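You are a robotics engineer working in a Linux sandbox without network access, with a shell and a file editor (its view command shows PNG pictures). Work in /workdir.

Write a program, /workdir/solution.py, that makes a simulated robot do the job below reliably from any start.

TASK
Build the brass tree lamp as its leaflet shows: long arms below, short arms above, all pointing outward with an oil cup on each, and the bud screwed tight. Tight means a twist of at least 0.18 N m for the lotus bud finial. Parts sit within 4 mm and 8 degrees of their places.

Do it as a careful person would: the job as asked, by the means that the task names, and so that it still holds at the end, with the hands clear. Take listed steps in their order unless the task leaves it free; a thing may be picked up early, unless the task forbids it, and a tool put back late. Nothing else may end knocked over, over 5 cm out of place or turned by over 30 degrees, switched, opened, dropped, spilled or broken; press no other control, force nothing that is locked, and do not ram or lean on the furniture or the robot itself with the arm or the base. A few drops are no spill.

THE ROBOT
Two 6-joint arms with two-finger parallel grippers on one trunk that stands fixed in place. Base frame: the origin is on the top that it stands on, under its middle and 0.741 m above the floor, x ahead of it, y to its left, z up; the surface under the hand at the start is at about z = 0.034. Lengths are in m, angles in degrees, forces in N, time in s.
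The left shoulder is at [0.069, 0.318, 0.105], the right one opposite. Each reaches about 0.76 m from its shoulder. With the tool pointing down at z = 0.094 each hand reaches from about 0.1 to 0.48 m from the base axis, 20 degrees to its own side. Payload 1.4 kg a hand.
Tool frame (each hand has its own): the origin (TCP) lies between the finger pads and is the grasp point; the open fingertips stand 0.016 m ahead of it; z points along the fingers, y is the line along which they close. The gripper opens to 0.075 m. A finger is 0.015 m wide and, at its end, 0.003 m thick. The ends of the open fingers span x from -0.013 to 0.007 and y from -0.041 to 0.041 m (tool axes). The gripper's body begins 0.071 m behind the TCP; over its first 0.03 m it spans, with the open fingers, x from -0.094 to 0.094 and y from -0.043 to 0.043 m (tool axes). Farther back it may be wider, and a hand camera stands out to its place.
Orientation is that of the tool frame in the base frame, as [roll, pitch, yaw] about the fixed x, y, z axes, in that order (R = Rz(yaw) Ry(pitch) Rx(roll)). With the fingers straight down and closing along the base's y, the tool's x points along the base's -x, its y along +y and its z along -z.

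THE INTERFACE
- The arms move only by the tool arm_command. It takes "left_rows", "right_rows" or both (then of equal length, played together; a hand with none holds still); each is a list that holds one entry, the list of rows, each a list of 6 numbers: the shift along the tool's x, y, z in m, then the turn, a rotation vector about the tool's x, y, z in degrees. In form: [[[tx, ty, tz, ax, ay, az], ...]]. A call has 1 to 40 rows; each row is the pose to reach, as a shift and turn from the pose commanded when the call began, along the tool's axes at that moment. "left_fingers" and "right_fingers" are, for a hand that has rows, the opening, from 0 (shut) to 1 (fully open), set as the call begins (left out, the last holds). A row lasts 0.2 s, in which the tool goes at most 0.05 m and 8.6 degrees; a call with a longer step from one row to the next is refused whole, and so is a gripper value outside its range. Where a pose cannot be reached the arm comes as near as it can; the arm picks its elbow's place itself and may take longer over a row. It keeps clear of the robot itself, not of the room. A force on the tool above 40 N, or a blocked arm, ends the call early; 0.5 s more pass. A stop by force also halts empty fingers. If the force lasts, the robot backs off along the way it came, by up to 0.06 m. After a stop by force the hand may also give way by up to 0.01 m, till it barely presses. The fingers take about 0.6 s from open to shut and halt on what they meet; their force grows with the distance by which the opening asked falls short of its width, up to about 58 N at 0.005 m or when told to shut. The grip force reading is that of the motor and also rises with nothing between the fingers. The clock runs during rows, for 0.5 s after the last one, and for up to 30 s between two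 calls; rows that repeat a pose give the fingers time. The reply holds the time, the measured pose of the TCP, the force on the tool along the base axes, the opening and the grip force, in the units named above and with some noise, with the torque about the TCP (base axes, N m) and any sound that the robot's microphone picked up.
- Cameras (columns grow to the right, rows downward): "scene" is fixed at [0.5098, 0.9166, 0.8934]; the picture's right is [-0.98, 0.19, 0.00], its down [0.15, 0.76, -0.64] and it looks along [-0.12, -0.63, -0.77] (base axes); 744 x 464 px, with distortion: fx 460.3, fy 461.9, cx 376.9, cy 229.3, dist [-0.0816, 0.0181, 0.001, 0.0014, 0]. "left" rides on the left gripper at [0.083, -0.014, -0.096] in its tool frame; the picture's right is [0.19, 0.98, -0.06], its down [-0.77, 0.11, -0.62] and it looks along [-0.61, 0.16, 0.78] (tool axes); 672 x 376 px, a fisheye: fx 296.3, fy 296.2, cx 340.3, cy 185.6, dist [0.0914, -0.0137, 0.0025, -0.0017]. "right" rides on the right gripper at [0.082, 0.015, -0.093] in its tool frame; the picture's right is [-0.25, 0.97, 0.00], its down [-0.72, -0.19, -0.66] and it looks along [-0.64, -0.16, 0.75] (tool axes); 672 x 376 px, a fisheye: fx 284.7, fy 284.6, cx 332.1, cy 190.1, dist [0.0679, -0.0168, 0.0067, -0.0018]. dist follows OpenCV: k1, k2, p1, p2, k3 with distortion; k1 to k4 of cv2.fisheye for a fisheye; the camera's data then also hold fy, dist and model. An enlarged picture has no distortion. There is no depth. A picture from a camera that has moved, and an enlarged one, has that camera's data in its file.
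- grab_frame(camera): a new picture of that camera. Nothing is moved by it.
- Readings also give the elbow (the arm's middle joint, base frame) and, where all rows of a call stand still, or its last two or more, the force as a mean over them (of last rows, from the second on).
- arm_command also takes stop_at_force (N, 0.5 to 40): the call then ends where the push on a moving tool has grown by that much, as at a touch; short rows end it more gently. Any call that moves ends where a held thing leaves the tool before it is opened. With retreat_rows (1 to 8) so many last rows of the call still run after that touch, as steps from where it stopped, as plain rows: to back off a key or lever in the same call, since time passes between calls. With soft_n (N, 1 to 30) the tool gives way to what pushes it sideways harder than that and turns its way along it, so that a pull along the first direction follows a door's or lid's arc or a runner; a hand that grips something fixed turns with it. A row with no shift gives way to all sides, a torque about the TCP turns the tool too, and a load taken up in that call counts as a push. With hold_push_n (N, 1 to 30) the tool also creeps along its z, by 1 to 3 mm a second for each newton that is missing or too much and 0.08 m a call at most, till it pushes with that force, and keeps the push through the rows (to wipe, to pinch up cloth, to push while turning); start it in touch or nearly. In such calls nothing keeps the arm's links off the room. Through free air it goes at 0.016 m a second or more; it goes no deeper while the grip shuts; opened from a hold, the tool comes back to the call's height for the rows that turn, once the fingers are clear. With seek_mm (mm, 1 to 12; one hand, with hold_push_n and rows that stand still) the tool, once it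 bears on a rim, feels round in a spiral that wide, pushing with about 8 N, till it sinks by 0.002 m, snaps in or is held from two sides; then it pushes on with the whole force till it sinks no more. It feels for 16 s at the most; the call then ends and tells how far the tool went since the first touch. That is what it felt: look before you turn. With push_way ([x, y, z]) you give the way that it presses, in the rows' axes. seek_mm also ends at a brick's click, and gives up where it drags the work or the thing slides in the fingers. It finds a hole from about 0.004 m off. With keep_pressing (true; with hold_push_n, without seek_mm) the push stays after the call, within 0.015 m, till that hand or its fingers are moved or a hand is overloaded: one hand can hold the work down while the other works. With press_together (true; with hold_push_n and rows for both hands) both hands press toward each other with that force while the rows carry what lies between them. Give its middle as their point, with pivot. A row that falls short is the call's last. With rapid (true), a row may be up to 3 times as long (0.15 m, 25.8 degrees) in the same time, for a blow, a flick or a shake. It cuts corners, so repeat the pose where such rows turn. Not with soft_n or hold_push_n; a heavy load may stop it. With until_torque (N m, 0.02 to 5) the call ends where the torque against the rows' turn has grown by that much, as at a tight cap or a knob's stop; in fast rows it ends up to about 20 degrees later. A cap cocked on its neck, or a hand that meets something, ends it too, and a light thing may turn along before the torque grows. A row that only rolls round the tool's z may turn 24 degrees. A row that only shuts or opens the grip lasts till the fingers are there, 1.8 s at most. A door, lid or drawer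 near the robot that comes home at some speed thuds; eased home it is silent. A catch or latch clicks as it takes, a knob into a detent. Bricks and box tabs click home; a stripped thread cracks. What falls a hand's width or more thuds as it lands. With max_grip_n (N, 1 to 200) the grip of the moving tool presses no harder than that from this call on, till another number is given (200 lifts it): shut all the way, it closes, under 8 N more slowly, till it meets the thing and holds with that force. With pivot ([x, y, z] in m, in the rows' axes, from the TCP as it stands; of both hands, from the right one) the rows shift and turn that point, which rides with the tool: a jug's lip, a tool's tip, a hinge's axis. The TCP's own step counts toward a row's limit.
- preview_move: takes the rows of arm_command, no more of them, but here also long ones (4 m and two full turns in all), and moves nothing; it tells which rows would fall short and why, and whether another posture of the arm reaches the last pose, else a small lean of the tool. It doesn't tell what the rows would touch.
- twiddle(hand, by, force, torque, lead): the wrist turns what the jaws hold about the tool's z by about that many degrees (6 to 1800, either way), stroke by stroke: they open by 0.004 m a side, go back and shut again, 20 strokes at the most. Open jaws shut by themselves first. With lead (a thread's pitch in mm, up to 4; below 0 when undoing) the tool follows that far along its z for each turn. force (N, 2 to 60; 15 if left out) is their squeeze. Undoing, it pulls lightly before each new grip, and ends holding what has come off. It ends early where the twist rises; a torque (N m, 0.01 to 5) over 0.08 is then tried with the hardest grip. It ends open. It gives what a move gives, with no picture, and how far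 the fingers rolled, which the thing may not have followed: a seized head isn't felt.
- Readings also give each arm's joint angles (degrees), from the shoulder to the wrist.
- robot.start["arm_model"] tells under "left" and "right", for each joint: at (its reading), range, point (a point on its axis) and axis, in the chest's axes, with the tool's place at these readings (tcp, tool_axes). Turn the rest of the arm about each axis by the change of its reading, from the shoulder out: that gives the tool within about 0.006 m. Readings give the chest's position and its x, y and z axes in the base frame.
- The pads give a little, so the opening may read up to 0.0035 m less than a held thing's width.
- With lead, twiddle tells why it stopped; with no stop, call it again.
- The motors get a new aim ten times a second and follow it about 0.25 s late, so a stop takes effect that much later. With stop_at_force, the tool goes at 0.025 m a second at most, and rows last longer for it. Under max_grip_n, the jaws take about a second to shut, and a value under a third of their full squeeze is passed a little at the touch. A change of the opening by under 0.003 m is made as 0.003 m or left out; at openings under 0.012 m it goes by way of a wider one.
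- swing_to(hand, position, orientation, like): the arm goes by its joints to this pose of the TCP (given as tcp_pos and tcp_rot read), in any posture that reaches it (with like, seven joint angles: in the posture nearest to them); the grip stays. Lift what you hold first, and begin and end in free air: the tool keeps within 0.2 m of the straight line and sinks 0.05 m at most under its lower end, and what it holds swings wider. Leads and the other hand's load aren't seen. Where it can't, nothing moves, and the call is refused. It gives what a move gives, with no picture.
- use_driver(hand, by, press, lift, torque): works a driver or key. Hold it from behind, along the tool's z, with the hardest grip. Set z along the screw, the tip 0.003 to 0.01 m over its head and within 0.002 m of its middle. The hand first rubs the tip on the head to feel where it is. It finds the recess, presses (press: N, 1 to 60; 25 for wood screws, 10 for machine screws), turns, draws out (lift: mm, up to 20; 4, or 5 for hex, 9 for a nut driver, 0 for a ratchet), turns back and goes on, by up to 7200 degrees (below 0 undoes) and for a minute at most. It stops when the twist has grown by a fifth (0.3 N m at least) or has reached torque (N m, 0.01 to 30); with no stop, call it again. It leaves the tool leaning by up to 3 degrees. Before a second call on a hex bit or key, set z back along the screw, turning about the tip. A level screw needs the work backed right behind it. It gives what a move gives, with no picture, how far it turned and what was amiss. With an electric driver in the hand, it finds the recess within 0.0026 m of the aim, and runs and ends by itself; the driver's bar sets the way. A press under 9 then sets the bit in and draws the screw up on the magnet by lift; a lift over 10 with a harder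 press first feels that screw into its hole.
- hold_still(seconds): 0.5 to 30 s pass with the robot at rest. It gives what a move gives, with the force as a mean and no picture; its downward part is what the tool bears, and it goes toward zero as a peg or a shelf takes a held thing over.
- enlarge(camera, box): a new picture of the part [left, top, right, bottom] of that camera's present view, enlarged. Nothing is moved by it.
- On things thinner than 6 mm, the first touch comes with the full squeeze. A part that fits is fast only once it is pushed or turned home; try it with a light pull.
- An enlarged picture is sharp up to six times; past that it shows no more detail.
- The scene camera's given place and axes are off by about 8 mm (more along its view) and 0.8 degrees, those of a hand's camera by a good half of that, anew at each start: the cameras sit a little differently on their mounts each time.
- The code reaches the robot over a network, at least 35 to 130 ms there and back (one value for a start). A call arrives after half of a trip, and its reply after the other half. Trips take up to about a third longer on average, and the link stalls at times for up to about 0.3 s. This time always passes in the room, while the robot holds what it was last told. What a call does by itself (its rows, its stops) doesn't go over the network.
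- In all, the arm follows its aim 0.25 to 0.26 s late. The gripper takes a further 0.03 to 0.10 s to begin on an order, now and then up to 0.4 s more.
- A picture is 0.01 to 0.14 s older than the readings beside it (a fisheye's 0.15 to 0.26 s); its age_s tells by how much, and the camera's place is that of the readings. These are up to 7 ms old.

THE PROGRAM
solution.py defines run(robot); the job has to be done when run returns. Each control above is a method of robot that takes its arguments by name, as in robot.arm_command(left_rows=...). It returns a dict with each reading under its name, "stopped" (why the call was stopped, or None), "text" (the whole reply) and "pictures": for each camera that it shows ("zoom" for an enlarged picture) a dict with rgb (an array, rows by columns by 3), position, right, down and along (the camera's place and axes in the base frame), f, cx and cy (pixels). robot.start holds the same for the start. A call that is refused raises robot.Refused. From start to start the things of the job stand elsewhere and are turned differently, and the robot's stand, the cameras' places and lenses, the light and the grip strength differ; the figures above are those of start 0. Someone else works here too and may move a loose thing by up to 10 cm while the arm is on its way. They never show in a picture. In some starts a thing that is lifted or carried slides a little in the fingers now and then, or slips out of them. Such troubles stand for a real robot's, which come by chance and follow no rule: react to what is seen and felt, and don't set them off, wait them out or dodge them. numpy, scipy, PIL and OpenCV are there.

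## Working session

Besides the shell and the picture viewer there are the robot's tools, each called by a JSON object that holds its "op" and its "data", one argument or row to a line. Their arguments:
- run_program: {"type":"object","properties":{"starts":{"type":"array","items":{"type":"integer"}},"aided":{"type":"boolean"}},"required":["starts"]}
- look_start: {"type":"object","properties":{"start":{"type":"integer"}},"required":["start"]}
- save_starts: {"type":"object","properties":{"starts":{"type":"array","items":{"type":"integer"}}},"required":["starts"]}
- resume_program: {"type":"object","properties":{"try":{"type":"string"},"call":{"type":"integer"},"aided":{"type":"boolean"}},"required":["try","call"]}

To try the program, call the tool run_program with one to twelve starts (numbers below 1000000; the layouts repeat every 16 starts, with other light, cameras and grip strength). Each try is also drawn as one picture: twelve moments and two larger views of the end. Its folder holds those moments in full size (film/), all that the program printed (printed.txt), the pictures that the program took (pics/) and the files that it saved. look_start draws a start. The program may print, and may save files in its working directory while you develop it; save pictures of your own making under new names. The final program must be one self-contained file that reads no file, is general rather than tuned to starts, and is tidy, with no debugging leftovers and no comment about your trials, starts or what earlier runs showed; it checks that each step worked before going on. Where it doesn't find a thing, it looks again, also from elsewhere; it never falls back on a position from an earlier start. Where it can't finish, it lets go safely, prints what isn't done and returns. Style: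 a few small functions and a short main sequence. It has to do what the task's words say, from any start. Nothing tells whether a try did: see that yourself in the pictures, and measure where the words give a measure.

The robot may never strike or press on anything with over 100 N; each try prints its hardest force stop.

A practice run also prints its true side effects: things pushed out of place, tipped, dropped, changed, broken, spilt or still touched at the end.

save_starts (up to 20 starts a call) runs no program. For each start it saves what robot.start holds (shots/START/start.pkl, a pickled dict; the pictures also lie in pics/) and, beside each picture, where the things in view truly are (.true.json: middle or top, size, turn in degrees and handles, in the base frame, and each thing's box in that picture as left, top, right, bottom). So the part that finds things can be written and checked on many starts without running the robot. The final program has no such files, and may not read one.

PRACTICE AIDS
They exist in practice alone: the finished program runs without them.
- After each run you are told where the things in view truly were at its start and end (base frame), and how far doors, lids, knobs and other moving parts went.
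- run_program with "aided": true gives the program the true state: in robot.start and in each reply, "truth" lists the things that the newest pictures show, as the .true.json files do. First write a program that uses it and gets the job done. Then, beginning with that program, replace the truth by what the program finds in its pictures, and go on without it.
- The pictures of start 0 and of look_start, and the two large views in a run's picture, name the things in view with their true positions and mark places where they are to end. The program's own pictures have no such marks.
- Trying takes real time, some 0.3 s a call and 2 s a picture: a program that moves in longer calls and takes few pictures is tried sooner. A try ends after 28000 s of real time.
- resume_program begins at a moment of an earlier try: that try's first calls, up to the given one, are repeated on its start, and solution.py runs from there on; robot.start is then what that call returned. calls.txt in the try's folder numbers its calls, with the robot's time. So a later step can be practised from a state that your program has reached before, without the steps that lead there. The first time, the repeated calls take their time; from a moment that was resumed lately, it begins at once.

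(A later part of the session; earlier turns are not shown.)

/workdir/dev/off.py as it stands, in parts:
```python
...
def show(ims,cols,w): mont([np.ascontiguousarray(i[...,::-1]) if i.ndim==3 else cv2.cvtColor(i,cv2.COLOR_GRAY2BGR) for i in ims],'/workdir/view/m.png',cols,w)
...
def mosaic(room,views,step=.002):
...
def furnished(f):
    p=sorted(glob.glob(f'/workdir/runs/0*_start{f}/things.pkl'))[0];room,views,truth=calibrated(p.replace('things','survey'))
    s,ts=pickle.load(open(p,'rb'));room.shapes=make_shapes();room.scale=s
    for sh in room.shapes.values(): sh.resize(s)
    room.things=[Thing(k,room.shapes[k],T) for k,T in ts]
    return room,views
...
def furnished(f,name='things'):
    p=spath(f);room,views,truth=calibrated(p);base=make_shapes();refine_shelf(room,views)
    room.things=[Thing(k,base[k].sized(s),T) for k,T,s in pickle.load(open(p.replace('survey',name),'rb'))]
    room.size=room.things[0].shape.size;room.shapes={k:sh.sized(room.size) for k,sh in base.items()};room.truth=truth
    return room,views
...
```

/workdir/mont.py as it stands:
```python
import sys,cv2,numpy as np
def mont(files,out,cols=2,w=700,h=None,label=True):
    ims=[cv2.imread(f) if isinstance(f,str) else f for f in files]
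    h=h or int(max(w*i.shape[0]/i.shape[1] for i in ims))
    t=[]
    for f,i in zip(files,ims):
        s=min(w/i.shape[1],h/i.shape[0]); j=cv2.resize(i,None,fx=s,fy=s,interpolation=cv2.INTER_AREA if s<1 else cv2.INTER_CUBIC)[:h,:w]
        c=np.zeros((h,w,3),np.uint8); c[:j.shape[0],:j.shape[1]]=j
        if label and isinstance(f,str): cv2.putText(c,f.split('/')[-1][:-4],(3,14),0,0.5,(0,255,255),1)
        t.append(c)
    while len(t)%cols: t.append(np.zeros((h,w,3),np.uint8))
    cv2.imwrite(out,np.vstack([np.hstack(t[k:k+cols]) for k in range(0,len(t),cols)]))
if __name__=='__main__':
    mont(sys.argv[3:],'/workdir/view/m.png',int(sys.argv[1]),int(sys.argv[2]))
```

```bash
cd /workdir && cat src/55_fit.py src/58_find.py src/60_room.py src/70_survey.py
```

```text
# ---------------------------------------------------------------- fitting shapes to pictures

class Thing:
    def __init__(self, kind, shape, pose):
        self.kind, self.shape, self.pose = kind, shape, pose
        self.quality = 0.0

    @property
    def skin(self):
        return apply(self.pose, self.shape.skin)

    @property
    def cloud(self):
        return apply(self.pose, self.shape.cloud)

    @property
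    def centre(self):
        return apply(self.pose, self.shape.bounds[None, :3])[0]

    def hides(self, points, eye):
        local = apply(inv(self.pose), np.vstack([eye, points]))
        near = behind(self.shape.bounds[None], local[1:], local[0])
        if near.any():
            near[near] = self.shape.hides(local[1:][near], local[0])
        return near

    def outline(self, view, others):
        """What the view should show of the thing's edges: points, directions, silhouette flags."""
        eye = apply(inv(self.pose), view.eye[None])[0]
        step = max(0.6 * MM, 3 * norm(eye) / view.f, self.shape.bounds[3] / 60)
        points, ways, rim = self.shape.outline(eye, step)
        placed = apply(self.pose, points)
        keep = view.shows(placed)
        for thing in dict.fromkeys([self, *others]):
            keep[keep] = ~thing.hides(placed[keep], view.eye)
        return points[keep], ways[keep], rim[keep]


def behind(spheres, points, eye):
    """Whether any of the spheres meets the line from each point to the eye."""
    rays, centres = points - eye, spheres[:, :3] - eye
    length = norm(rays, axis=1)
    along = centres @ rays.T / length
    stop = np.clip(along, 0, length)
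    return ((centres**2).sum(1)[:, None] - 2 * stop * along + stop**2 < spheres[:, 3:]**2).any(0)


def on_screen(view, pose, points, ways):
    """Pixels of edge points, and the unit normals of the edges there."""
    pixels = view.project(apply(pose, points))
    along = view.project(apply(pose, points + 0.1 * MM * ways)) - pixels
    return pixels, unit(along[:, ::-1] * [1, -1])


def search(thing, views, spread, others, sizes):
    """Try poses and sizes round the thing's own, ever closer round the best, against the edges
    and the brass."""
    start, shape, best = thing.pose, thing.shape, np.zeros((1, len(spread) + 1))
    reach = max(norm(apply(screw(spread), shape.balls[:, :3]) - shape.balls[:, :3], axis=2).max(),
                sizes * np.abs(shape.balls).max())
    for share in (1, 0.5, 0.25, 0.12, 0.06):
        tries = np.vstack([best, RNG.choice(best, 700) + share * RNG.normal(size=(700, len(spread) + 1))])
        poses, score, count = start @ screw(tries[:, 1:] @ spread), 0, 1
        poses[:, :3, :3] *= (1 + sizes * tries[:, :1, None]) * shape.size / thing.shape.size
        for view in views:
            outline = thing.outline(view, others)
            points, ways, rim = (a[::len(a) // 90 + 1] for a in outline)
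            normals = on_screen(view, thing.pose, points, ways)[1]
            slack = max(2, (0.6 * share * reach + 0.3 * MM) * view.f / norm(view.eye - start[:3, 3]))
            edge, brass = view.distances(view.project(apply(poses, points)), normals)
            score += ((1 - edge / slack).clip(0)**2 + rim * (1 - np.abs(brass) / slack).clip(0)
                      - (brass / slack).clip(0, 1)).sum(1)
            count += len(points)
        best = tries[np.argsort(0.004 * (tries**2).sum(1) - score / count)[:12]]
        thing.pose, thing.shape = start @ screw(best[0, 1:] @ spread), shape.sized(1 + sizes * best[0, 0])


def edge_equations(thing, view, pose, outline, slack):
    """Weighted misses of an outline from the edges, their slopes by the thing's pose, by its
    size and by the camera's pose, and how well each point is met."""
    points, ways, _ = outline
    relative = inv(pose) @ thing.pose
    pixels, normals = on_screen(view, view.pose @ relative, points, ways)
    miss, found = view.nearest_edges(pixels, normals)
    p = apply(relative, points)
    push = np.c_[normals, -(normals * p[:, :2]).sum(1) / p[:, 2]] * view.f / p[:, 2:]
    own = push @ relative[:3, :3]
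    slopes = np.c_[own, np.radians(np.cross(points, own)), (points * own).sum(1),
                   -push, -np.radians(np.cross(p, push))]
    blur = np.hypot(0.6, 0.12 * MM * view.f / p[:, 2])
    weight = found / (1 + (miss / (slack * blur))**2) / (2.5 * blur)
    return slopes * weight[:, None], miss * weight, found & (np.abs(miss) < 2 * blur)


def fit(spreads, views, others=(), sizes=0):
    """Move things till their outlines lie on the edges in the views. `spreads` gives each thing
    the moves, as rows of screws, by which it may well be off. The cameras after the first may be
    off a little, too, and the things' size by the share `sizes`."""
    things, poses = list(spreads), [view.pose for view in views]
    starts, others = [thing.pose for thing in things], [*others, *things]
    for thing in things:
        search(thing, views, spreads[thing], others, sizes)
    camera = np.diag([0.7 * MM] * 3 + [0.12] * 3)
    basis = block_diag(*spreads.values(), [[sizes]], 0 * camera, *[camera] * len(views[1:]))
    state = np.zeros(len(basis))
    state[:-1 - 6 * len(views)] = np.concatenate(
        [np.linalg.lstsq(spreads[t].T, unscrew(inv(T) @ t.pose))[0] for t, T in zip(things, starts)])
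    for round_, slack in enumerate((4, 3, 2.5, 2, 1.5, 1.5, 1.2, 1.2)):
        if round_ % 4 == 0:
            outlines = [[thing.outline(view, others) for view in views] for thing in things]
        A, b, size = np.eye(len(state)), -state, 6 * len(things)
        for i, thing in enumerate(things):
            met = []
            for j, view in enumerate(views):
                points, ways, rim = outlines[i][j]
                grown = points * (1 + state @ basis[:, size]), ways, rim
                slopes, miss, good = edge_equations(thing, view, poses[j], grown, slack)
                J = slopes @ basis[:, np.r_[6 * i:6 * i + 6, size, size + 1 + 6 * j + np.arange(6)]].T
                A, b, met = A + J.T @ J, b + J.T @ miss, [*met, *good]
            thing.quality = np.sum(met) / (len(met) + 10)
        state = state + np.linalg.solve(A, b)
        moves = screw(np.delete(state @ basis, size).reshape(-1, 6))
        for thing, start, move in zip(things, starts, moves):
            thing.pose = start @ move
        poses = [view.pose @ move for view, move in zip(views, moves[len(things):])]
    for thing in things:
        thing.shape = thing.shape.sized(1 + state @ basis[:, size])
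# ---------------------------------------------------------------- finding things on the table

# How each kind may rest on the table: its tilts about its own x and then about the level y.
RESTS = {"foot": [(0, 0)], "large block": [(0, 0), (90, 0)], "small block": [(0, 0), (90, 0)],
         "large cross": [(0, 0), (90, 45), (90, 0)], "small cross": [(0, 0), (90, 45), (90, 0)],
         "long arm": [(88, -4), (-88, -4)], "short arm": [(88, -6), (-88, -6)],
         "cup": [(0, 0), (72, 0), (180, 0)], "spacer": [(0, 0), (81, 0)], "bud": [(82, 0), (0, 0)]}
VOXEL = np.array([2, 2, 4]) * MM


def rests(kind, shape):
    for tilt, lean in RESTS[kind]:
        rest = turn(Y, lean) @ turn(X, tilt)
        yield shift(-apply(rest, shape.skin)[:, 2].min() * Z) @ rest


def racked(block):
    """The poses of arms that stand in a block's holes, whichever way round the block lies."""
    length, width, height = 2 * block.shape.skin.max(0)
    holes = grid(np.array([-3, -1, 1, 3]) * length / 8, [length / 9 - width / 2], [height / 2])
    return (block.pose @ turn(Z, [0, 180]) @ shift(holes[:, 0]) @ turn(Z, 90)).reshape(-1, 4, 4)


class Volume:
    """A grid over the table that holds how brassy each place looks, averaged over the views."""

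    def __init__(self, room, views, low, high):
        self.corner = np.r_[low[:2], room.height + VOXEL[2] / 2]
        size = np.ceil((high - low)[:2] / VOXEL[:2]).astype(int)
        sums = np.zeros((24, *size, 2), np.float32)
        for view in views:
            rays = (grid(*map(np.arange, view.rgb.shape[:2]))[..., ::-1] - view.centre) / view.f
            steep = -(rays @ view.pose[2, :2] + view.pose[2, 2]) / np.sqrt(1 + (rays**2).sum(2))
            weight = ((steep - 0.25).clip(0)**2 * (view.filled & ~view.fingers)
                      * np.where(view.colours == OTHER, 0.3, 1))
            image = np.float32(np.dstack([weight * np.array([0, 0, 0.55, 1])[view.colours], weight]))
            for k, layer in enumerate(sums):
                layer += view.plan_view(image, self.corner + k * VOXEL * Z, VOXEL[0], size)
        self.value = np.moveaxis(sums[..., 0] / (sums[..., 1] + 0.02), 0, 2).copy()

    def steps(self, offsets):
        """How far apart in the flattened grid places are that differ by the offsets."""
        return np.rint(offsets / VOXEL).astype(int) @ self.value.strides // self.value.itemsize

    def at(self, points):
        return self.value.take(self.steps(points - self.corner), mode="clip")

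    def matches(self, shape, rest, spots):
        """Poses of a shape, resting so with a middle point on each spot and turned as fits best
        there, and by how much the inside of each is brassier than its surroundings."""
        inside = apply(rest, shape.cloud)
        inside = inside[inside[:, 2] < 0.09]
        count, off = (80, 7 * MM) if shape.bounds[3] < 0.08 else (250, 18 * MM)
        around = RNG.choice(inside, 4000) + unit(RNG.normal(size=(4000, 3)) * [1, 1, 0]) * off
        around = around[cKDTree(inside).query(around)[0] > 0.65 * off][:2 * count]
        around = around[~shape.hides(apply(inv(rest), around), inv(rest)[:3, 2])][:count]
        middle = inside[norm(inside - inside.mean(0), axis=1).argmin()]
        spots = spots[self.at(spots + middle * Z) > 0.3]
        turns = turn(Z, np.arange(0, 360, 9)) @ shift(-middle * [1, 1, 0])
        pattern = apply(turns, np.vstack([RNG.choice(inside, len(around)), around])) - VOXEL * Z / 2
        origins = self.steps(spots + VOXEL * Z / 2 - self.corner)
        signs = np.repeat(np.float32([1, -1]), len(around)) / len(around)
        scores = np.array([signs @ self.value.take(p[:, None] + origins, mode="clip") for p in self.steps(pattern)])
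        return shift(spots) @ turns[scores.argmax(0)] @ rest, scores.max(0)


def level(thing, slide, spin, lift, tilt):
    """The moves by which a thing may be off: along and about the level and the upright axes."""
    centre = shift(thing.shape.bounds[:3])
    centre[:3, :3] = thing.pose[:3, :3].T
    moves = np.diag([slide, slide, lift, tilt, tilt, spin])
    return unscrew(centre @ screw(moves / 100) @ inv(centre)) * 100


def best_views(thing, views, count):
    """The views that show the thing best, from different sides."""
    points = thing.skin[::len(thing.skin) // 30]
    rays = np.array([view.eye for view in views]) - points.mean(0)
    worth = [np.mean(v.shows(points) & (v.pixel(v.colours, v.project(points)) != OTHER)) for v in views]
    worth, chosen = np.power(worth, 4) / norm(rays, axis=1)**2, []
    while len(chosen) < count and worth.max() > 0.2:
        chosen.append(views[worth.argmax()])
        worth *= norm(unit(rays) - unit(rays[worth.argmax()]), axis=1).clip(0, 0.6) / 0.6
    return chosen


def overlaps(thing, others):
    points = thing.skin[::len(thing.skin) // 80]
    near = [other.skin[::4] for other in others if norm((other.pose - thing.pose)[:3, 3]) < 0.25]
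    return bool(near) and np.mean(cdist(points, np.vstack(near)).min(1) < 4 * MM) > 0.2


def guesses(room, volume, kinds):
    """Where the brass in the volume suggests things of the kinds."""
    places = volume.corner * [1, 1, 0] + grid(*map(np.arange, volume.value.shape[:2]), [0])[:, :, 0] * VOXEL
    volume.value[places @ room.ahead > room.edge - 2 * MM] = 0
    for known in room.things:
        if "block" not in known.kind:
            low = known.cloud[known.cloud[:, 2] < room.height + 0.035] * [1, 1, 0]
            volume.value[cKDTree(low).query(places, distance_upper_bound=3 * MM)[0] < 1] = 0
    spots = places[volume.value.max(2) > 0.3] + room.height * Z
    for kind in dict.fromkeys(kinds):
        shape, ranked = room.shapes[kind], []
        for rest in rests(kind, shape):
            poses, scores = volume.matches(shape, rest, thin(spots, np.ptp(shape.skin) / 35))
            centres = apply(poses, shape.bounds[None, :3])[:, 0]
            for _ in range(kinds.count(kind) + 2):
                if len(scores) and scores.max() > 0.1:
                    ranked.append((scores.max(), Thing(kind, shape, poses[scores.argmax()])))
                    scores[norm(centres - centres[scores.argmax()], axis=1) < 0.6 * shape.bounds[3]] = 0
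        yield from (thing for _, thing in sorted(ranked, key=lambda r: -r[0])[:kinds.count(kind) + 3])
        for block in room.things:
            if (kind, block.kind) in (("long arm", "large block"), ("short arm", "small block")):
                yield from (Thing(kind, shape, pose) for pose in racked(block) if pose[2, 2] > 0.9)


def fit_guess(thing, views, others):
    """The foot gives the size of all things. The volume does not show how its post is turned."""
    if "block" in thing.kind:
        fit({thing: level(thing, 8 * MM, 5, MM, 0.2)}, views, others)
    elif thing.kind == "foot":
        fit({thing: level(thing, 5 * MM, 0.1, MM, 0.2)}, views, others, 0.04)
        turned = [Thing("foot", thing.shape, thing.pose @ turn(Z, angle)) for angle in range(0, 90, 15)]
        for foot in turned:
            fit({foot: level(foot, MM, 5, MM, 0.2)}, views, others, 0.005)
        return max(turned, key=lambda foot: foot.quality)
    else:
        fit({thing: level(thing, 3 * MM, 5, MM, 2)}, views, others)
    return thing


def find(room, views, volume, kinds):
    """Add to the room those things of the kinds that the views show."""
    tried, kinds = [], list(kinds)
    for thing in guesses(room, volume, kinds):
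        if not overlaps(thing, room.things) and (chosen := best_views(thing, views, 4)):
            tried.append(fit_guess(thing, chosen, room.things))
    for thing in sorted(tried, key=lambda thing: -thing.quality):
        if thing.kind in kinds and thing.quality > 0.3 and not overlaps(thing, room.things):
            room.things.append(thing)
            kinds.remove(thing.kind)
    return tried
# ---------------------------------------------------------------- the room, and ways through it

SHELF_TOP, LEAFLET_FOOT, LEAFLET_LEAN, WALL = 0.038, 0.025, np.radians(30), 0.225
OVER_ALL, OVER_PARTS = 0.21, 0.07
PARKED = np.array([0, -42, 0, 62, 0, 0])


class Room:
    """What is known of the table, the shelf with the leaflet behind it, the things and the hands."""

    def __init__(self, robot):
        self.robot = robot
        self.hands = [Hand(robot, "left"), Hand(robot, "right")]
        self.height, self.cruise, self.size = 0.0, OVER_ALL, 1.0
        self.ahead, self.edge = X, np.inf
        self.things, self.lamp = [], []

    def other(self, hand):
        return self.hands[hand is self.hands[0]]

    def shelf_gap(self, points):
        """Distance to the shelf, to the leaflet's plane and to the wall."""
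        past, up = points @ self.ahead - self.edge, points[..., 2] - self.height - SHELF_TOP
        leaflet = up * np.sin(LEAFLET_LEAN) - (past - LEAFLET_FOOT) * np.cos(LEAFLET_LEAN)
        return np.minimum(np.maximum(-past, np.minimum(up, leaflet)), WALL - past)


def ball_gap(spheres, others):
    """The least distance from each set of spheres to any of the others."""
    flat = spheres.reshape(-1, 4)
    gaps = [(cdist(some[:, :3], others[:, :3]) - others[:, 3]).min(1) - some[:, 3]
            for some in np.array_split(flat, len(flat) // 1000 + 1)]
    return np.concatenate(gaps).reshape(spheres.shape[:-1]).min(-1)


class Space:
    """The room as one arm meets it: above a floor, without some things, perhaps without the
    other arm."""

    def __init__(self, room, hand, floor=0, without=(), alone=False):
        self.room, self.hand, self.floor, other = room, hand, room.height + floor, room.other(hand)
        self.robot = np.vstack([other.base, POLE] + ([] if alone else [other.bulk()]))
        loads = [h.load for h in room.hands]
        cloud = np.vstack([-Z] + [t.cloud for t in room.things if t not in (*without, *loads)])
        self.things = cKDTree(cloud, 32, balanced_tree=False)

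    def clearance(self, spheres):
        """The least distance from each set of spheres to things, shelf and robot, up to 30 mm."""
        centres, radii = spheres[..., :3], spheres[..., 3]
        gaps = self.room.shelf_gap(centres)
        for some, bound in ((radii < 0.015, 0.045), (radii >= 0.015, 0.08)):
            far = self.things.query(centres[some], distance_upper_bound=bound)[0]
            gaps[some] = np.minimum(gaps[some], far)
        return np.minimum((gaps - radii).min(-1), ball_gap(spheres, self.robot)).clip(None, 0.03)

    def gap(self, q, opening=None, load=None):
        """The same for the arm at each set of joint angles, also to the floor and to itself."""
        hand = self.hand
        if opening is None:
            opening, load = hand.opening, hand.carried()
        gaps, able = np.full(q.shape[:-1], -1.0), hand.slack(q) > 0
        if able.any():
            body = hand.body(q[able], opening, load)
            front = body[:, :-sum(map(len, LIMBS.values()))]
            beside = moved(inv(link_frames(hand.stand, q[able])[1]), front)
            gaps[able] = np.min([self.clearance(body), (front[..., 2] - front[..., 3]).min(1) - self.floor,
                                 ball_gap(front, hand.base), ball_gap(beside, LIMBS[1]) - 0.01], 0)
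        return gaps

    def route(self, goal):
        """Joint angles to pass on the way to the goal: the shortest free way in a random net."""
        ends = np.array([self.hand.q, goal])
        tight = self.gap(ends).clip(-0.1) - MM

        def free(q):
            return self.gap(q) > (tight + 0.7 * MM * cdist(q, ends)).min(1).clip(None, 0.015)

        def line(a, b):
            return np.linspace(a, b, int(np.abs(a - b).max() / 1.5) + 3)[1:-1]

        if free(line(*ends)).all():
            return [goal]
        raised = [ends * [1, k, k, k, k, 1] + (1 - k) * PARKED for k in (0.7, 0.35, 0)]
        nodes = np.vstack([ends, *raised])
        nodes = np.vstack([*raised] + [RNG.normal(q, s, (25, 6)) for q in nodes for s in (8, 25)])
        nodes = np.vstack([ends, nodes[free(nodes)]])
        lengths, checked = cdist(*[nodes * [1, 1, 1, 0.7, 0.5, 0.3]] * 2) + 20, set()
        for _ in range(1500):
            before, path = dijkstra(lengths, indices=1, return_predecessors=True)[1], [0]
            while before[path[-1]] >= 0:
                path.append(before[path[-1]])
            if len(path) == 1:
                break
            for i, j in set(zip(path, path[1:])) - checked:
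                q = line(nodes[i], nodes[j])
                if not (free(q[::7]).all() and free(q).all()):
                    lengths[i, j] = lengths[j, i] = 0
                    break
                checked.add((i, j))
            else:
                return nodes[path[1:]]
        raise Setback(f"the {self.hand.name} arm finds no free way")


def travel(room, hand, goal):
    hand.anchor()
    for q in Space(room, hand, room.cruise).route(goal):
        if not hand.sweep(q):
            raise Setback(f"the {hand.name} arm was stopped on its way")
# ---------------------------------------------------------------- the first look round

def find_shelf(room):
    """The shelf's front is the longest line where the table meets something yellow."""
    height, width = room.robot.start["pictures"]["scene"]["rgb"].shape[:2]
    view = View(None, room.robot.enlarge(camera="scene", box=[0, 0, width, height])["pictures"]["zoom"])
    image = cv2.GaussianBlur(view.rgb.astype(np.float32), (0, 0), 1)
    points = grid(np.arange(0.2, 0.8, 0.005), np.arange(-0.9, 0.9, 0.01), [0])[:, :, 0]
    lines = []
    for angle in range(-70, 71):
        pixels = view.project(apply(turn(Z, angle), points)).astype(np.float32)
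        red, green, blue = cv2.split(cv2.blur(cv2.remap(image, pixels, None, cv2.INTER_LINEAR), (1, 5)))
        step = np.clip((red - blue)[6:] - (red - blue)[:-6], 0, 40) * (red > 1.1 * green)[:-6]
        lines.append((step.sum(1).max(), angle, points[step.sum(1).argmax(), 0, 0]))
    _, angle, room.edge = max(lines)
    room.ahead = turn(Z, angle)[:3, 0]


def refine_shelf(room, views):
    """Place the shelf's front where the hand cameras see the table end."""
    along = np.cross(Z, room.ahead)
    marks = grid(np.arange(-0.07, 0.07, MM), np.arange(-0.8, 0.8, 0.01))
    points = marks @ [room.ahead, along] + room.edge * room.ahead + room.height * Z
    table = sum(v.pixel(np.int8((v.colours == TABLE) & v.filled), v.project(points)) for v in views)
    steps = table[:-4] - table[4:]
    lines = []
    for slope in np.arange(-0.05, 0.05, 0.001):
        sums, bins = np.histogram(marks[2:-2] @ [1, -slope], 100, (-0.05, 0.05), weights=1.0 * steps)
        lines.append((sums.max(), bins[sums.argmax()], slope))
    _, offset, slope = max(lines)
    room.ahead, room.edge = unit(room.ahead - slope * along), (room.edge + offset) / np.hypot(1, slope)


def table_cells(room):
    cells = grid(np.arange(-0.1, 0.95, 0.04), np.arange(-0.8, 0.8, 0.04), [room.height]).reshape(-1, 3)
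    past = cells @ room.ahead - room.edge
    reach = cdist(cells, [hand.stand[:3, 3] for hand in room.hands]).min(1)
    return cells[(past < 0.02) & (past > -0.6) & (reach < 0.82)]


def scan(room, hand, cells, seen, count):
    """Pictures of the table from unlike postures, chosen for the cells that were seen least."""
    q = RNG.uniform([-100, -55, -65, 0, -70, -112], [100, 65, 60, 84, 70, 112], (60000, 6))
    cameras = hand.tool(q) @ hand.mount
    q = q[(cameras[:, 2, 2] < -0.3) & (np.abs(cameras[:, 2, 3] - 0.34) < 0.07)][:2500]
    q = q[Space(room, hand, room.cruise).gap(q) > 0.02]
    cameras = hand.tool(q) @ hand.mount
    x, y, z = np.moveaxis(apply(inv(cameras), cells), -1, 0)
    distance = np.sqrt(x * x + y * y + z * z)
    cover = (cameras[:, 2, 3:] / distance - 0.5).clip(0, 0.3) / 0.3
    cover *= (y > -0.7 * z) & (y < 0.1 * z) & (np.abs(x) < 1.3 * z)
    goals, views = [], []
    for _ in range(count):
        best = (cover @ 0.5**seen * cdist(q, [hand.q, *goals]).min(1).clip(0, 60)).argmax()
        goals.append(q[best])
        seen += cover[best]
    while goals:
        travel(room, hand, goals.pop(np.abs(goals - hand.q).sum(1).argmin()))
        views.append(hand.look_round())
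    travel(room, hand, PARKED)
    return views


def survey(room):
    for hand in room.hands:
        hand.anchor()
        hand.sweep(hand.q + [0, -12, -12, 10, 0, 0])
        hand.sweep([hand.q[0], *PARKED[1:]])
    cells = table_cells(room)
    seen = np.zeros(len(cells))
    views = []
    for hand in room.hands:
        views += scan(room, hand, cells, seen, 13)
        learn_colours(hand, views[-13:])
    return views
```

```bash
cd /workdir && cat build.py dev/off.py dev/mock.py dev/all.sh dev/t_all.py dev/main_survey.py; ls runs
```

```text
import glob,sys
body='\n\n'.join(open(f).read().rstrip('\n')+'\n' for f in sorted(glob.glob('/workdir/src/*.py')))
open('/workdir/dev/lib.py','w').write(body)
if sys.argv[1:]!=['lib']:
    open('/workdir/solution.py','w').write(body+''.join('\n\n'+open(f).read() for f in sys.argv[1:]))
import sys,pickle,time,glob
sys.path[:0]=['/workdir/dev','/workdir']
import lib
from lib import *
from mont import mont
np.set_printoptions(precision=2,suppress=True,linewidth=200)
class Fake: pass
def _rs(self,k): self.__dict__.update(self.sized(k).__dict__)
Shape.resize=_rs
def load_survey(path):
    start,pics,ahead,edge,truth=pickle.load(open(path,'rb'))
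    r=Fake();r.start=start;room=Room(r);room.ahead,room.edge=ahead,edge
    hands={h.name:h for h in room.hands};views=[]
    for n,p,o in pics:
        hands[n].opening=o;views.append(View(hands[n],p))
    for h in room.hands: learn_colours(h,[v for v in views if v.hand is h][:13])
    return room,views,start.get('truth')
def show(ims,cols,w): mont([np.ascontiguousarray(i[...,::-1]) if i.ndim==3 else cv2.cvtColor(i,cv2.COLOR_GRAY2BGR) for i in ims],'/workdir/view/m.png',cols,w)
def load_close(d='/workdir/runs/012_start12/'):
    room,views,truth=load_survey(d+'survey.pkl');h,poses,errs=pickle.load(open(d+'poses.pkl','rb'));room.height=h
    for hd,e in zip(room.hands,errs): hd.set_errors(e)
    for v,p in zip(views,poses): v.pose=p
    zs=[]
    for i,t,p in pickle.load(open(d+'zooms.pkl','rb')):
        v=View(views[i].hand,p);v.pose=views[i].pose;v.truth=t;v.station=i;zs.append(v)
    return room,views,zs,truth
def upright(v,size=660,gain=1.0):
    u=v.project(v.eye+v.pose[:3,:3]@np.r_[(np.array(v.rgb.shape[1::-1])/2-v.centre)/v.f,1]*0.2+np.array([[0,0,0],[0,0,.001]]));d=u[1]-u[0]
    M=cv2.getRotationMatrix2D((336,336),np.degrees(np.arctan2(d[0],-d[1])),size/672)
    return (255*(cv2.warpAffine(v.rgb,M,(672,672),flags=cv2.INTER_CUBIC)/255.)**gain).astype(np.uint8)
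def ortho(v,T,xr,yr,px=8,s=0.967,gain=0.7,gridstep=5):
    xs=np.arange(xr[0],xr[1],1/px);ys=np.arange(yr[1],yr[0],-1/px)
    P=np.stack([*np.meshgrid(xs,ys),np.zeros((len(ys),len(xs)))],-1)*MM*s
    im=cv2.remap(v.rgb,v.project(P@T[:3,:3].T+T[:3,3]).astype(np.float32),None,cv2.INTER_LINEAR)
    im=(255*(im/255.)**gain).astype(np.uint8);o=im.copy()
    for x in range(-200,200,gridstep):
        c=int(round((x-xr[0])*px));cv2.line(o,(c,0),(c,9999),(0,255,255) if x%10==0 else (255,255,255),1)
        c2=int(round((yr[1]-x)*px));cv2.line(o,(0,c2),(9999,c2),(0,255,255) if x%10==0 else (255,255,255),1)
    im=cv2.addWeighted(im,.75,o,.25,0)
    for x in range(-200,200,10):
        cv2.putText(im,str(x),(int((x-xr[0])*px)+2,12),0,.42,(0,255,255),1);cv2.putText(im,str(x),(1,int((yr[1]-x)*px)-2),0,.42,(0,255,255),1)
    return im
def facing(v,p):
    d=unit((v.eye-p)*[1,1,0]);T=shift(p);T[:3,:3]=np.c_[np.cross(Z,d),Z,d];return T
_ee=lib.edge_equations
def ee(thing,view,pose,*a):
    view.fitted=pose;return _ee(thing,view,pose,*a)
lib.edge_equations=ee
def overlay(v,things,others=(),crop=True,size=400,gain=0.75):
    P=[];C=[]
    for t in things:
        o=t.outline(v,[*others,*things])
        if not len(o[0]): continue
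        fp=getattr(v,'fitted',v.pose);good=_ee(t,v,fp,o,1)[2];P.append(v.project(apply(v.pose@inv(fp)@t.pose,o[0])));C.append(good)
    im=(255*(v.rgb/255.)**gain).astype(np.uint8)
    if not P: return cv2.resize(im,(size,size))
    P=np.vstack(P);C=np.concatenate(C);c=(P.min(0)+P.max(0))/2;half=np.ptp(P,axis=0).max()*.6+8
    if not crop: c=np.array(im.shape[1::-1])/2;half=c.max()
    k=size/2/half;M=np.array([[k,0,size/2-k*c[0]],[0,k,size/2-k*c[1]]]);im=cv2.warpAffine(im,M,(size,size),flags=cv2.INTER_CUBIC)
    for p,g in zip(P*k+M[:,2],C): cv2.circle(im,(int(p[0]*16),int(p[1]*16)),12,(0,255,0) if g else (255,0,0),-1,cv2.LINE_AA,4)
    return im

def calibrated(path):
    import os
    room,views,truth=load_survey(path);c=path.replace('survey.pkl','poses.pkl')
    if not os.path.exists(c):
        h=calibrate(room.hands,views);pickle.dump((h,[v.pose for v in views],[hd.errors for hd in room.hands]),open(c,'wb'))
    room.height,poses,errs=pickle.load(open(c,'rb'))
    for hd,e in zip(room.hands,errs): hd.set_errors(e)
    for v,p in zip(views,poses): v.pose=p
    return room,views,truth
def mosaic(room,views,step=.002):
    acc=0;W=0;n=(int(1.05/step),int(1.5/step));G=grid(np.arange(n[0])*step-.1,np.arange(n[1])*step-.7,[0])[:,:,0]
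    for v in views:
        im=v.plan_view(np.dstack([v.rgb,(~v.fingers&(v.rgb.max(2)>0))]).astype(np.float32),[-.1,-.7,room.height+.01],step,n)
        w=(im[...,3]>.99)*(unit(v.eye-G)[...,2])**20;acc=acc+im[...,:3]*w[...,None];W=W+w
    im=(acc/(W[...,None]+1e-12)).astype(np.uint8)
    im[np.abs(G@room.ahead-room.edge)<step/2]=(0,255,255)
    for t in room.things:
        u=((t.skin[::25,:2]-[-.1,-.7])/step+.5).astype(int).clip(0,np.array(n)-1)
        if 'block' in t.kind or t.kind=='foot': cv2.polylines(im,[cv2.convexHull(u[:,::-1].astype(np.int32))],True,(0,255,0))
        else: im[u[:,0],u[:,1]]={'cup':(0,0,255),'long arm':(0,255,0),'short arm':(0,255,255),'large cross':(255,0,0),'small cross':(255,0,255)}.get(t.kind,(255,255,255))
    return im
def furnished(f):
    p=sorted(glob.glob(f'/workdir/runs/0*_start{f}/things.pkl'))[0];room,views,truth=calibrated(p.replace('things','survey'))
    s,ts=pickle.load(open(p,'rb'));room.shapes=make_shapes();room.scale=s
    for sh in room.shapes.values(): sh.resize(s)
    room.things=[Thing(k,room.shapes[k],T) for k,T in ts]
    return room,views
def spath(f): return glob.glob(f'/workdir/runs/01[1356]_start{f}/survey.pkl')[0]
def furnished(f,name='things'):
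    p=spath(f);room,views,truth=calibrated(p);base=make_shapes();refine_shelf(room,views)
    room.things=[Thing(k,base[k].sized(s),T) for k,T,s in pickle.load(open(p.replace('survey',name),'rb'))]
    room.size=room.things[0].shape.size;room.shapes={k:sh.sized(room.size) for k,sh in base.items()};room.truth=truth
    return room,views
from scipy.optimize import least_squares
def resect(room,views,v,G=None,search=45):
    P0=v.pose;G=G or [grain(w,room.height) for w in views]
    for search in (search,8):
        g=grain(v,room.height);A=[];B=[]
        for w,gj in zip(views,G):
            if w is not v:
                for spot in sorted(g[2]&gj[2]):
                    try: o=patch_offset(gj,g,np.array(spot),search)
                    except Exception: o=None
                    if o is not None: A.append([*np.array(spot)*MM,room.height]);B.append(v.project(np.array([*(spot+o)*MM,room.height])))
        A=np.array(A);B=np.array(B)
        if len(A)<5: v.pose=P0;return None
        def r(x): v.pose=P0@screw(x*[1e-3,1e-3,1e-3,1,1,1]);return (v.project(A)-B).ravel()
        s=least_squares(r,np.zeros(6),loss='soft_l1');s=least_squares(r,s.x,loss='cauchy');r(s.x)
    P=v.pose;v.pose=P0
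    return P,len(A),np.median(np.abs(s.fun)),A
from off import *
class Mock:
    """kinematic stand-in: reaches every row exactly"""
    def __init__(s,start):
        s.start=start;s.state=dict(start,stopped=None,text='');s.rows=0;s.calls=0
    def T(s,n):
        T=shift(np.array(s.state[n+'_tcp_pos'],float));T[:3,:3]=Rotation.from_euler('xyz',s.state[n+'_tcp_rot'],degrees=True).as_matrix();return T
    def arm_command(s,**k):
        s.calls+=1
        for n in ('left','right'):
            if n+'_rows' in k:
                R=screw(k[n+'_rows'][0]);s.rows+=len(R);assert len(R)<=40
                st=unscrew(inv(np.concatenate([np.eye(4)[None],R[:-1]]))@R);m=3 if k.get('rapid') else 1
                assert norm(st[:,:3],axis=1).max()<.05*m and norm(st[:,3:],axis=1).max()<8.6*m,st
                T=s.T(n)@R[-1];s.state=dict(s.state,**{n+'_tcp_pos':T[:3,3],n+'_tcp_rot':Rotation.from_matrix(T[:3,:3]).as_euler('xyz',degrees=True)})
                if n+'_fingers' in k: s.state[n+'_opening']=k[n+'_fingers']*.075
        return s.state
    def swing_to(s,**k): return s.state
    def hold_still(s,**k): return s.state
def mocked(room):
    room.robot=Mock(room.robot.start)
    for h in room.hands: h.robot=room.robot
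    return room
#!/bin/bash
# usage: all.sh script.py  -> runs over all surveyed starts in two processes
export OMP_NUM_THREADS=1 OPENBLAS_NUM_THREADS=1
python3 $1 ${A:-6 12 16 17 18 19 20 21} > /tmp/o1 2>&1 & python3 $1 ${B:-23 24 26 27 29 30 31} > /tmp/o2 2>&1; wait; cat /tmp/o1 /tmp/o2
from off import *
np.set_printoptions(precision=1)
for f in sys.argv[1:]:
    p=spath(f);t0=time.process_time()
    room,views,truth=calibrated(p);room.shapes=make_shapes()
    s=truth[0]['size'][2]/.184;refine_shelf(room,views)
    vol=Volume(room,views,np.array([-.1,-.75]),np.array([.95,.8]))
    tr=find(room,views,vol,['foot']);k=room.things[0].shape.size;room.shapes={n:sh.sized(k) for n,sh in room.shapes.items()}
    tr=find(room,views,vol,['large block','small block'])
    K=['large cross','small cross','spacer','bud']+4*['long arm','short arm','cup','cup']
    tr+=find(room,views,vol,K)
    K+=['large block','small block','foot']
    for t in room.things: K.remove(t.kind)
    print(f,'%.3f'%(k/s),K,' '.join(f'{t.kind[:2]}{t.quality:.2f}' for t in room.things if t.quality<.55),'| rejected',' '.join(f'{t.kind[:2]}{t.quality:.2f}' for t in tr if t.quality>.22 and not overlaps(t,room.things)),'%.0fs'%(time.process_time()-t0),'up',sum('arm' in t.kind and t.pose[2,2]>.9 for t in room.things))
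    pickle.dump([(t.kind,t.pose,t.shape.size) for t in room.things],open(p.replace('survey','things'),'wb'))
import time,pickle
def dump(room,views,name):
    pickle.dump((room.robot.start,[(v.hand.name,v.picture,v.opening) for v in views],room.ahead,room.edge,list(TRUTH.values())),open(name,'wb'))
_init=View.__init__
def init(self,hand,picture): _init(self,hand,picture);self.picture=picture
View.__init__=init
TRUTH={}
_enl=Hand.enlarge
def enl(self,box):
    r=self.robot.enlarge(camera=self.name, box=[int(v) for v in box])
    for t in r.get('truth',[]): TRUTH[t['name'],tuple(np.round(t['centre'],2))]=t
    return r['pictures']['zoom']
Hand.enlarge=enl
def run(robot):
    np.set_printoptions(precision=2,suppress=True,linewidth=200)
    t0=time.time();room=Room(robot);find_shelf(room)
    try: views=survey(room)
    except Setback:
        print([h.reply['text'] for h in room.hands]);raise
    dump(room,views,'survey.pkl')
    print('time',time.time()-t0,time.process_time(),len(TRUTH))
002_start3
003_start0
004_start10
005_start12
006_start12
006_start4
006_start9
007_start28
011_start12
011_start6
012_start12
013_start16
013_start17
013_start18
013_start19
013_start20
013_start21
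013_start23
015_start18
015_start24
015_start25
015_start26
015_start27
015_start29
015_start30
015_start31
016_start16
017_start16
017_start21
```

View /workdir/start0/pics/000_scene.png

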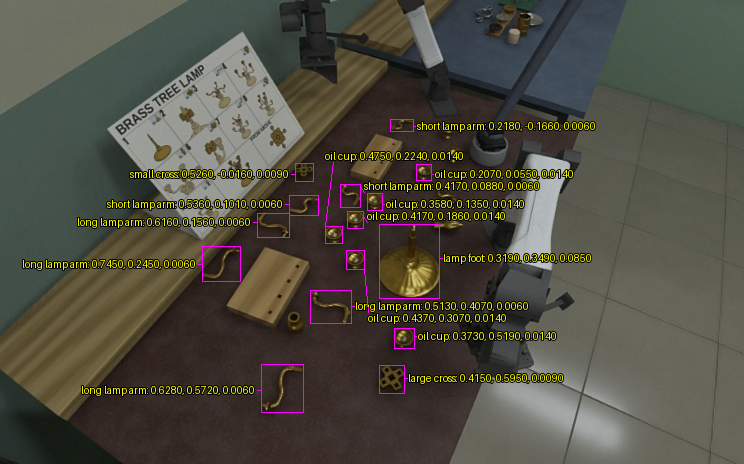

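```bash
cd /workdir/dev && cat > a.py <<'E'
from off import *
ims=[]
for f in sys.argv[1:]:
    room,views=furnished(f)
    im=mosaic(room,views)
    for h in room.hands: cv2.circle(im,(int((h.stand[1,3]+.7)/.002),int((h.stand[0,3]+.1)/.002)),25,(255,255,255),2)
    im=im[::-1,::-1].copy();cv2.putText(im,f,(10,30),0,1,(255,255,255),2);ims.append(im)
show(ims,2,1500)
E
python3 a.py 6 17 27 31
```

```text
(no output)
```

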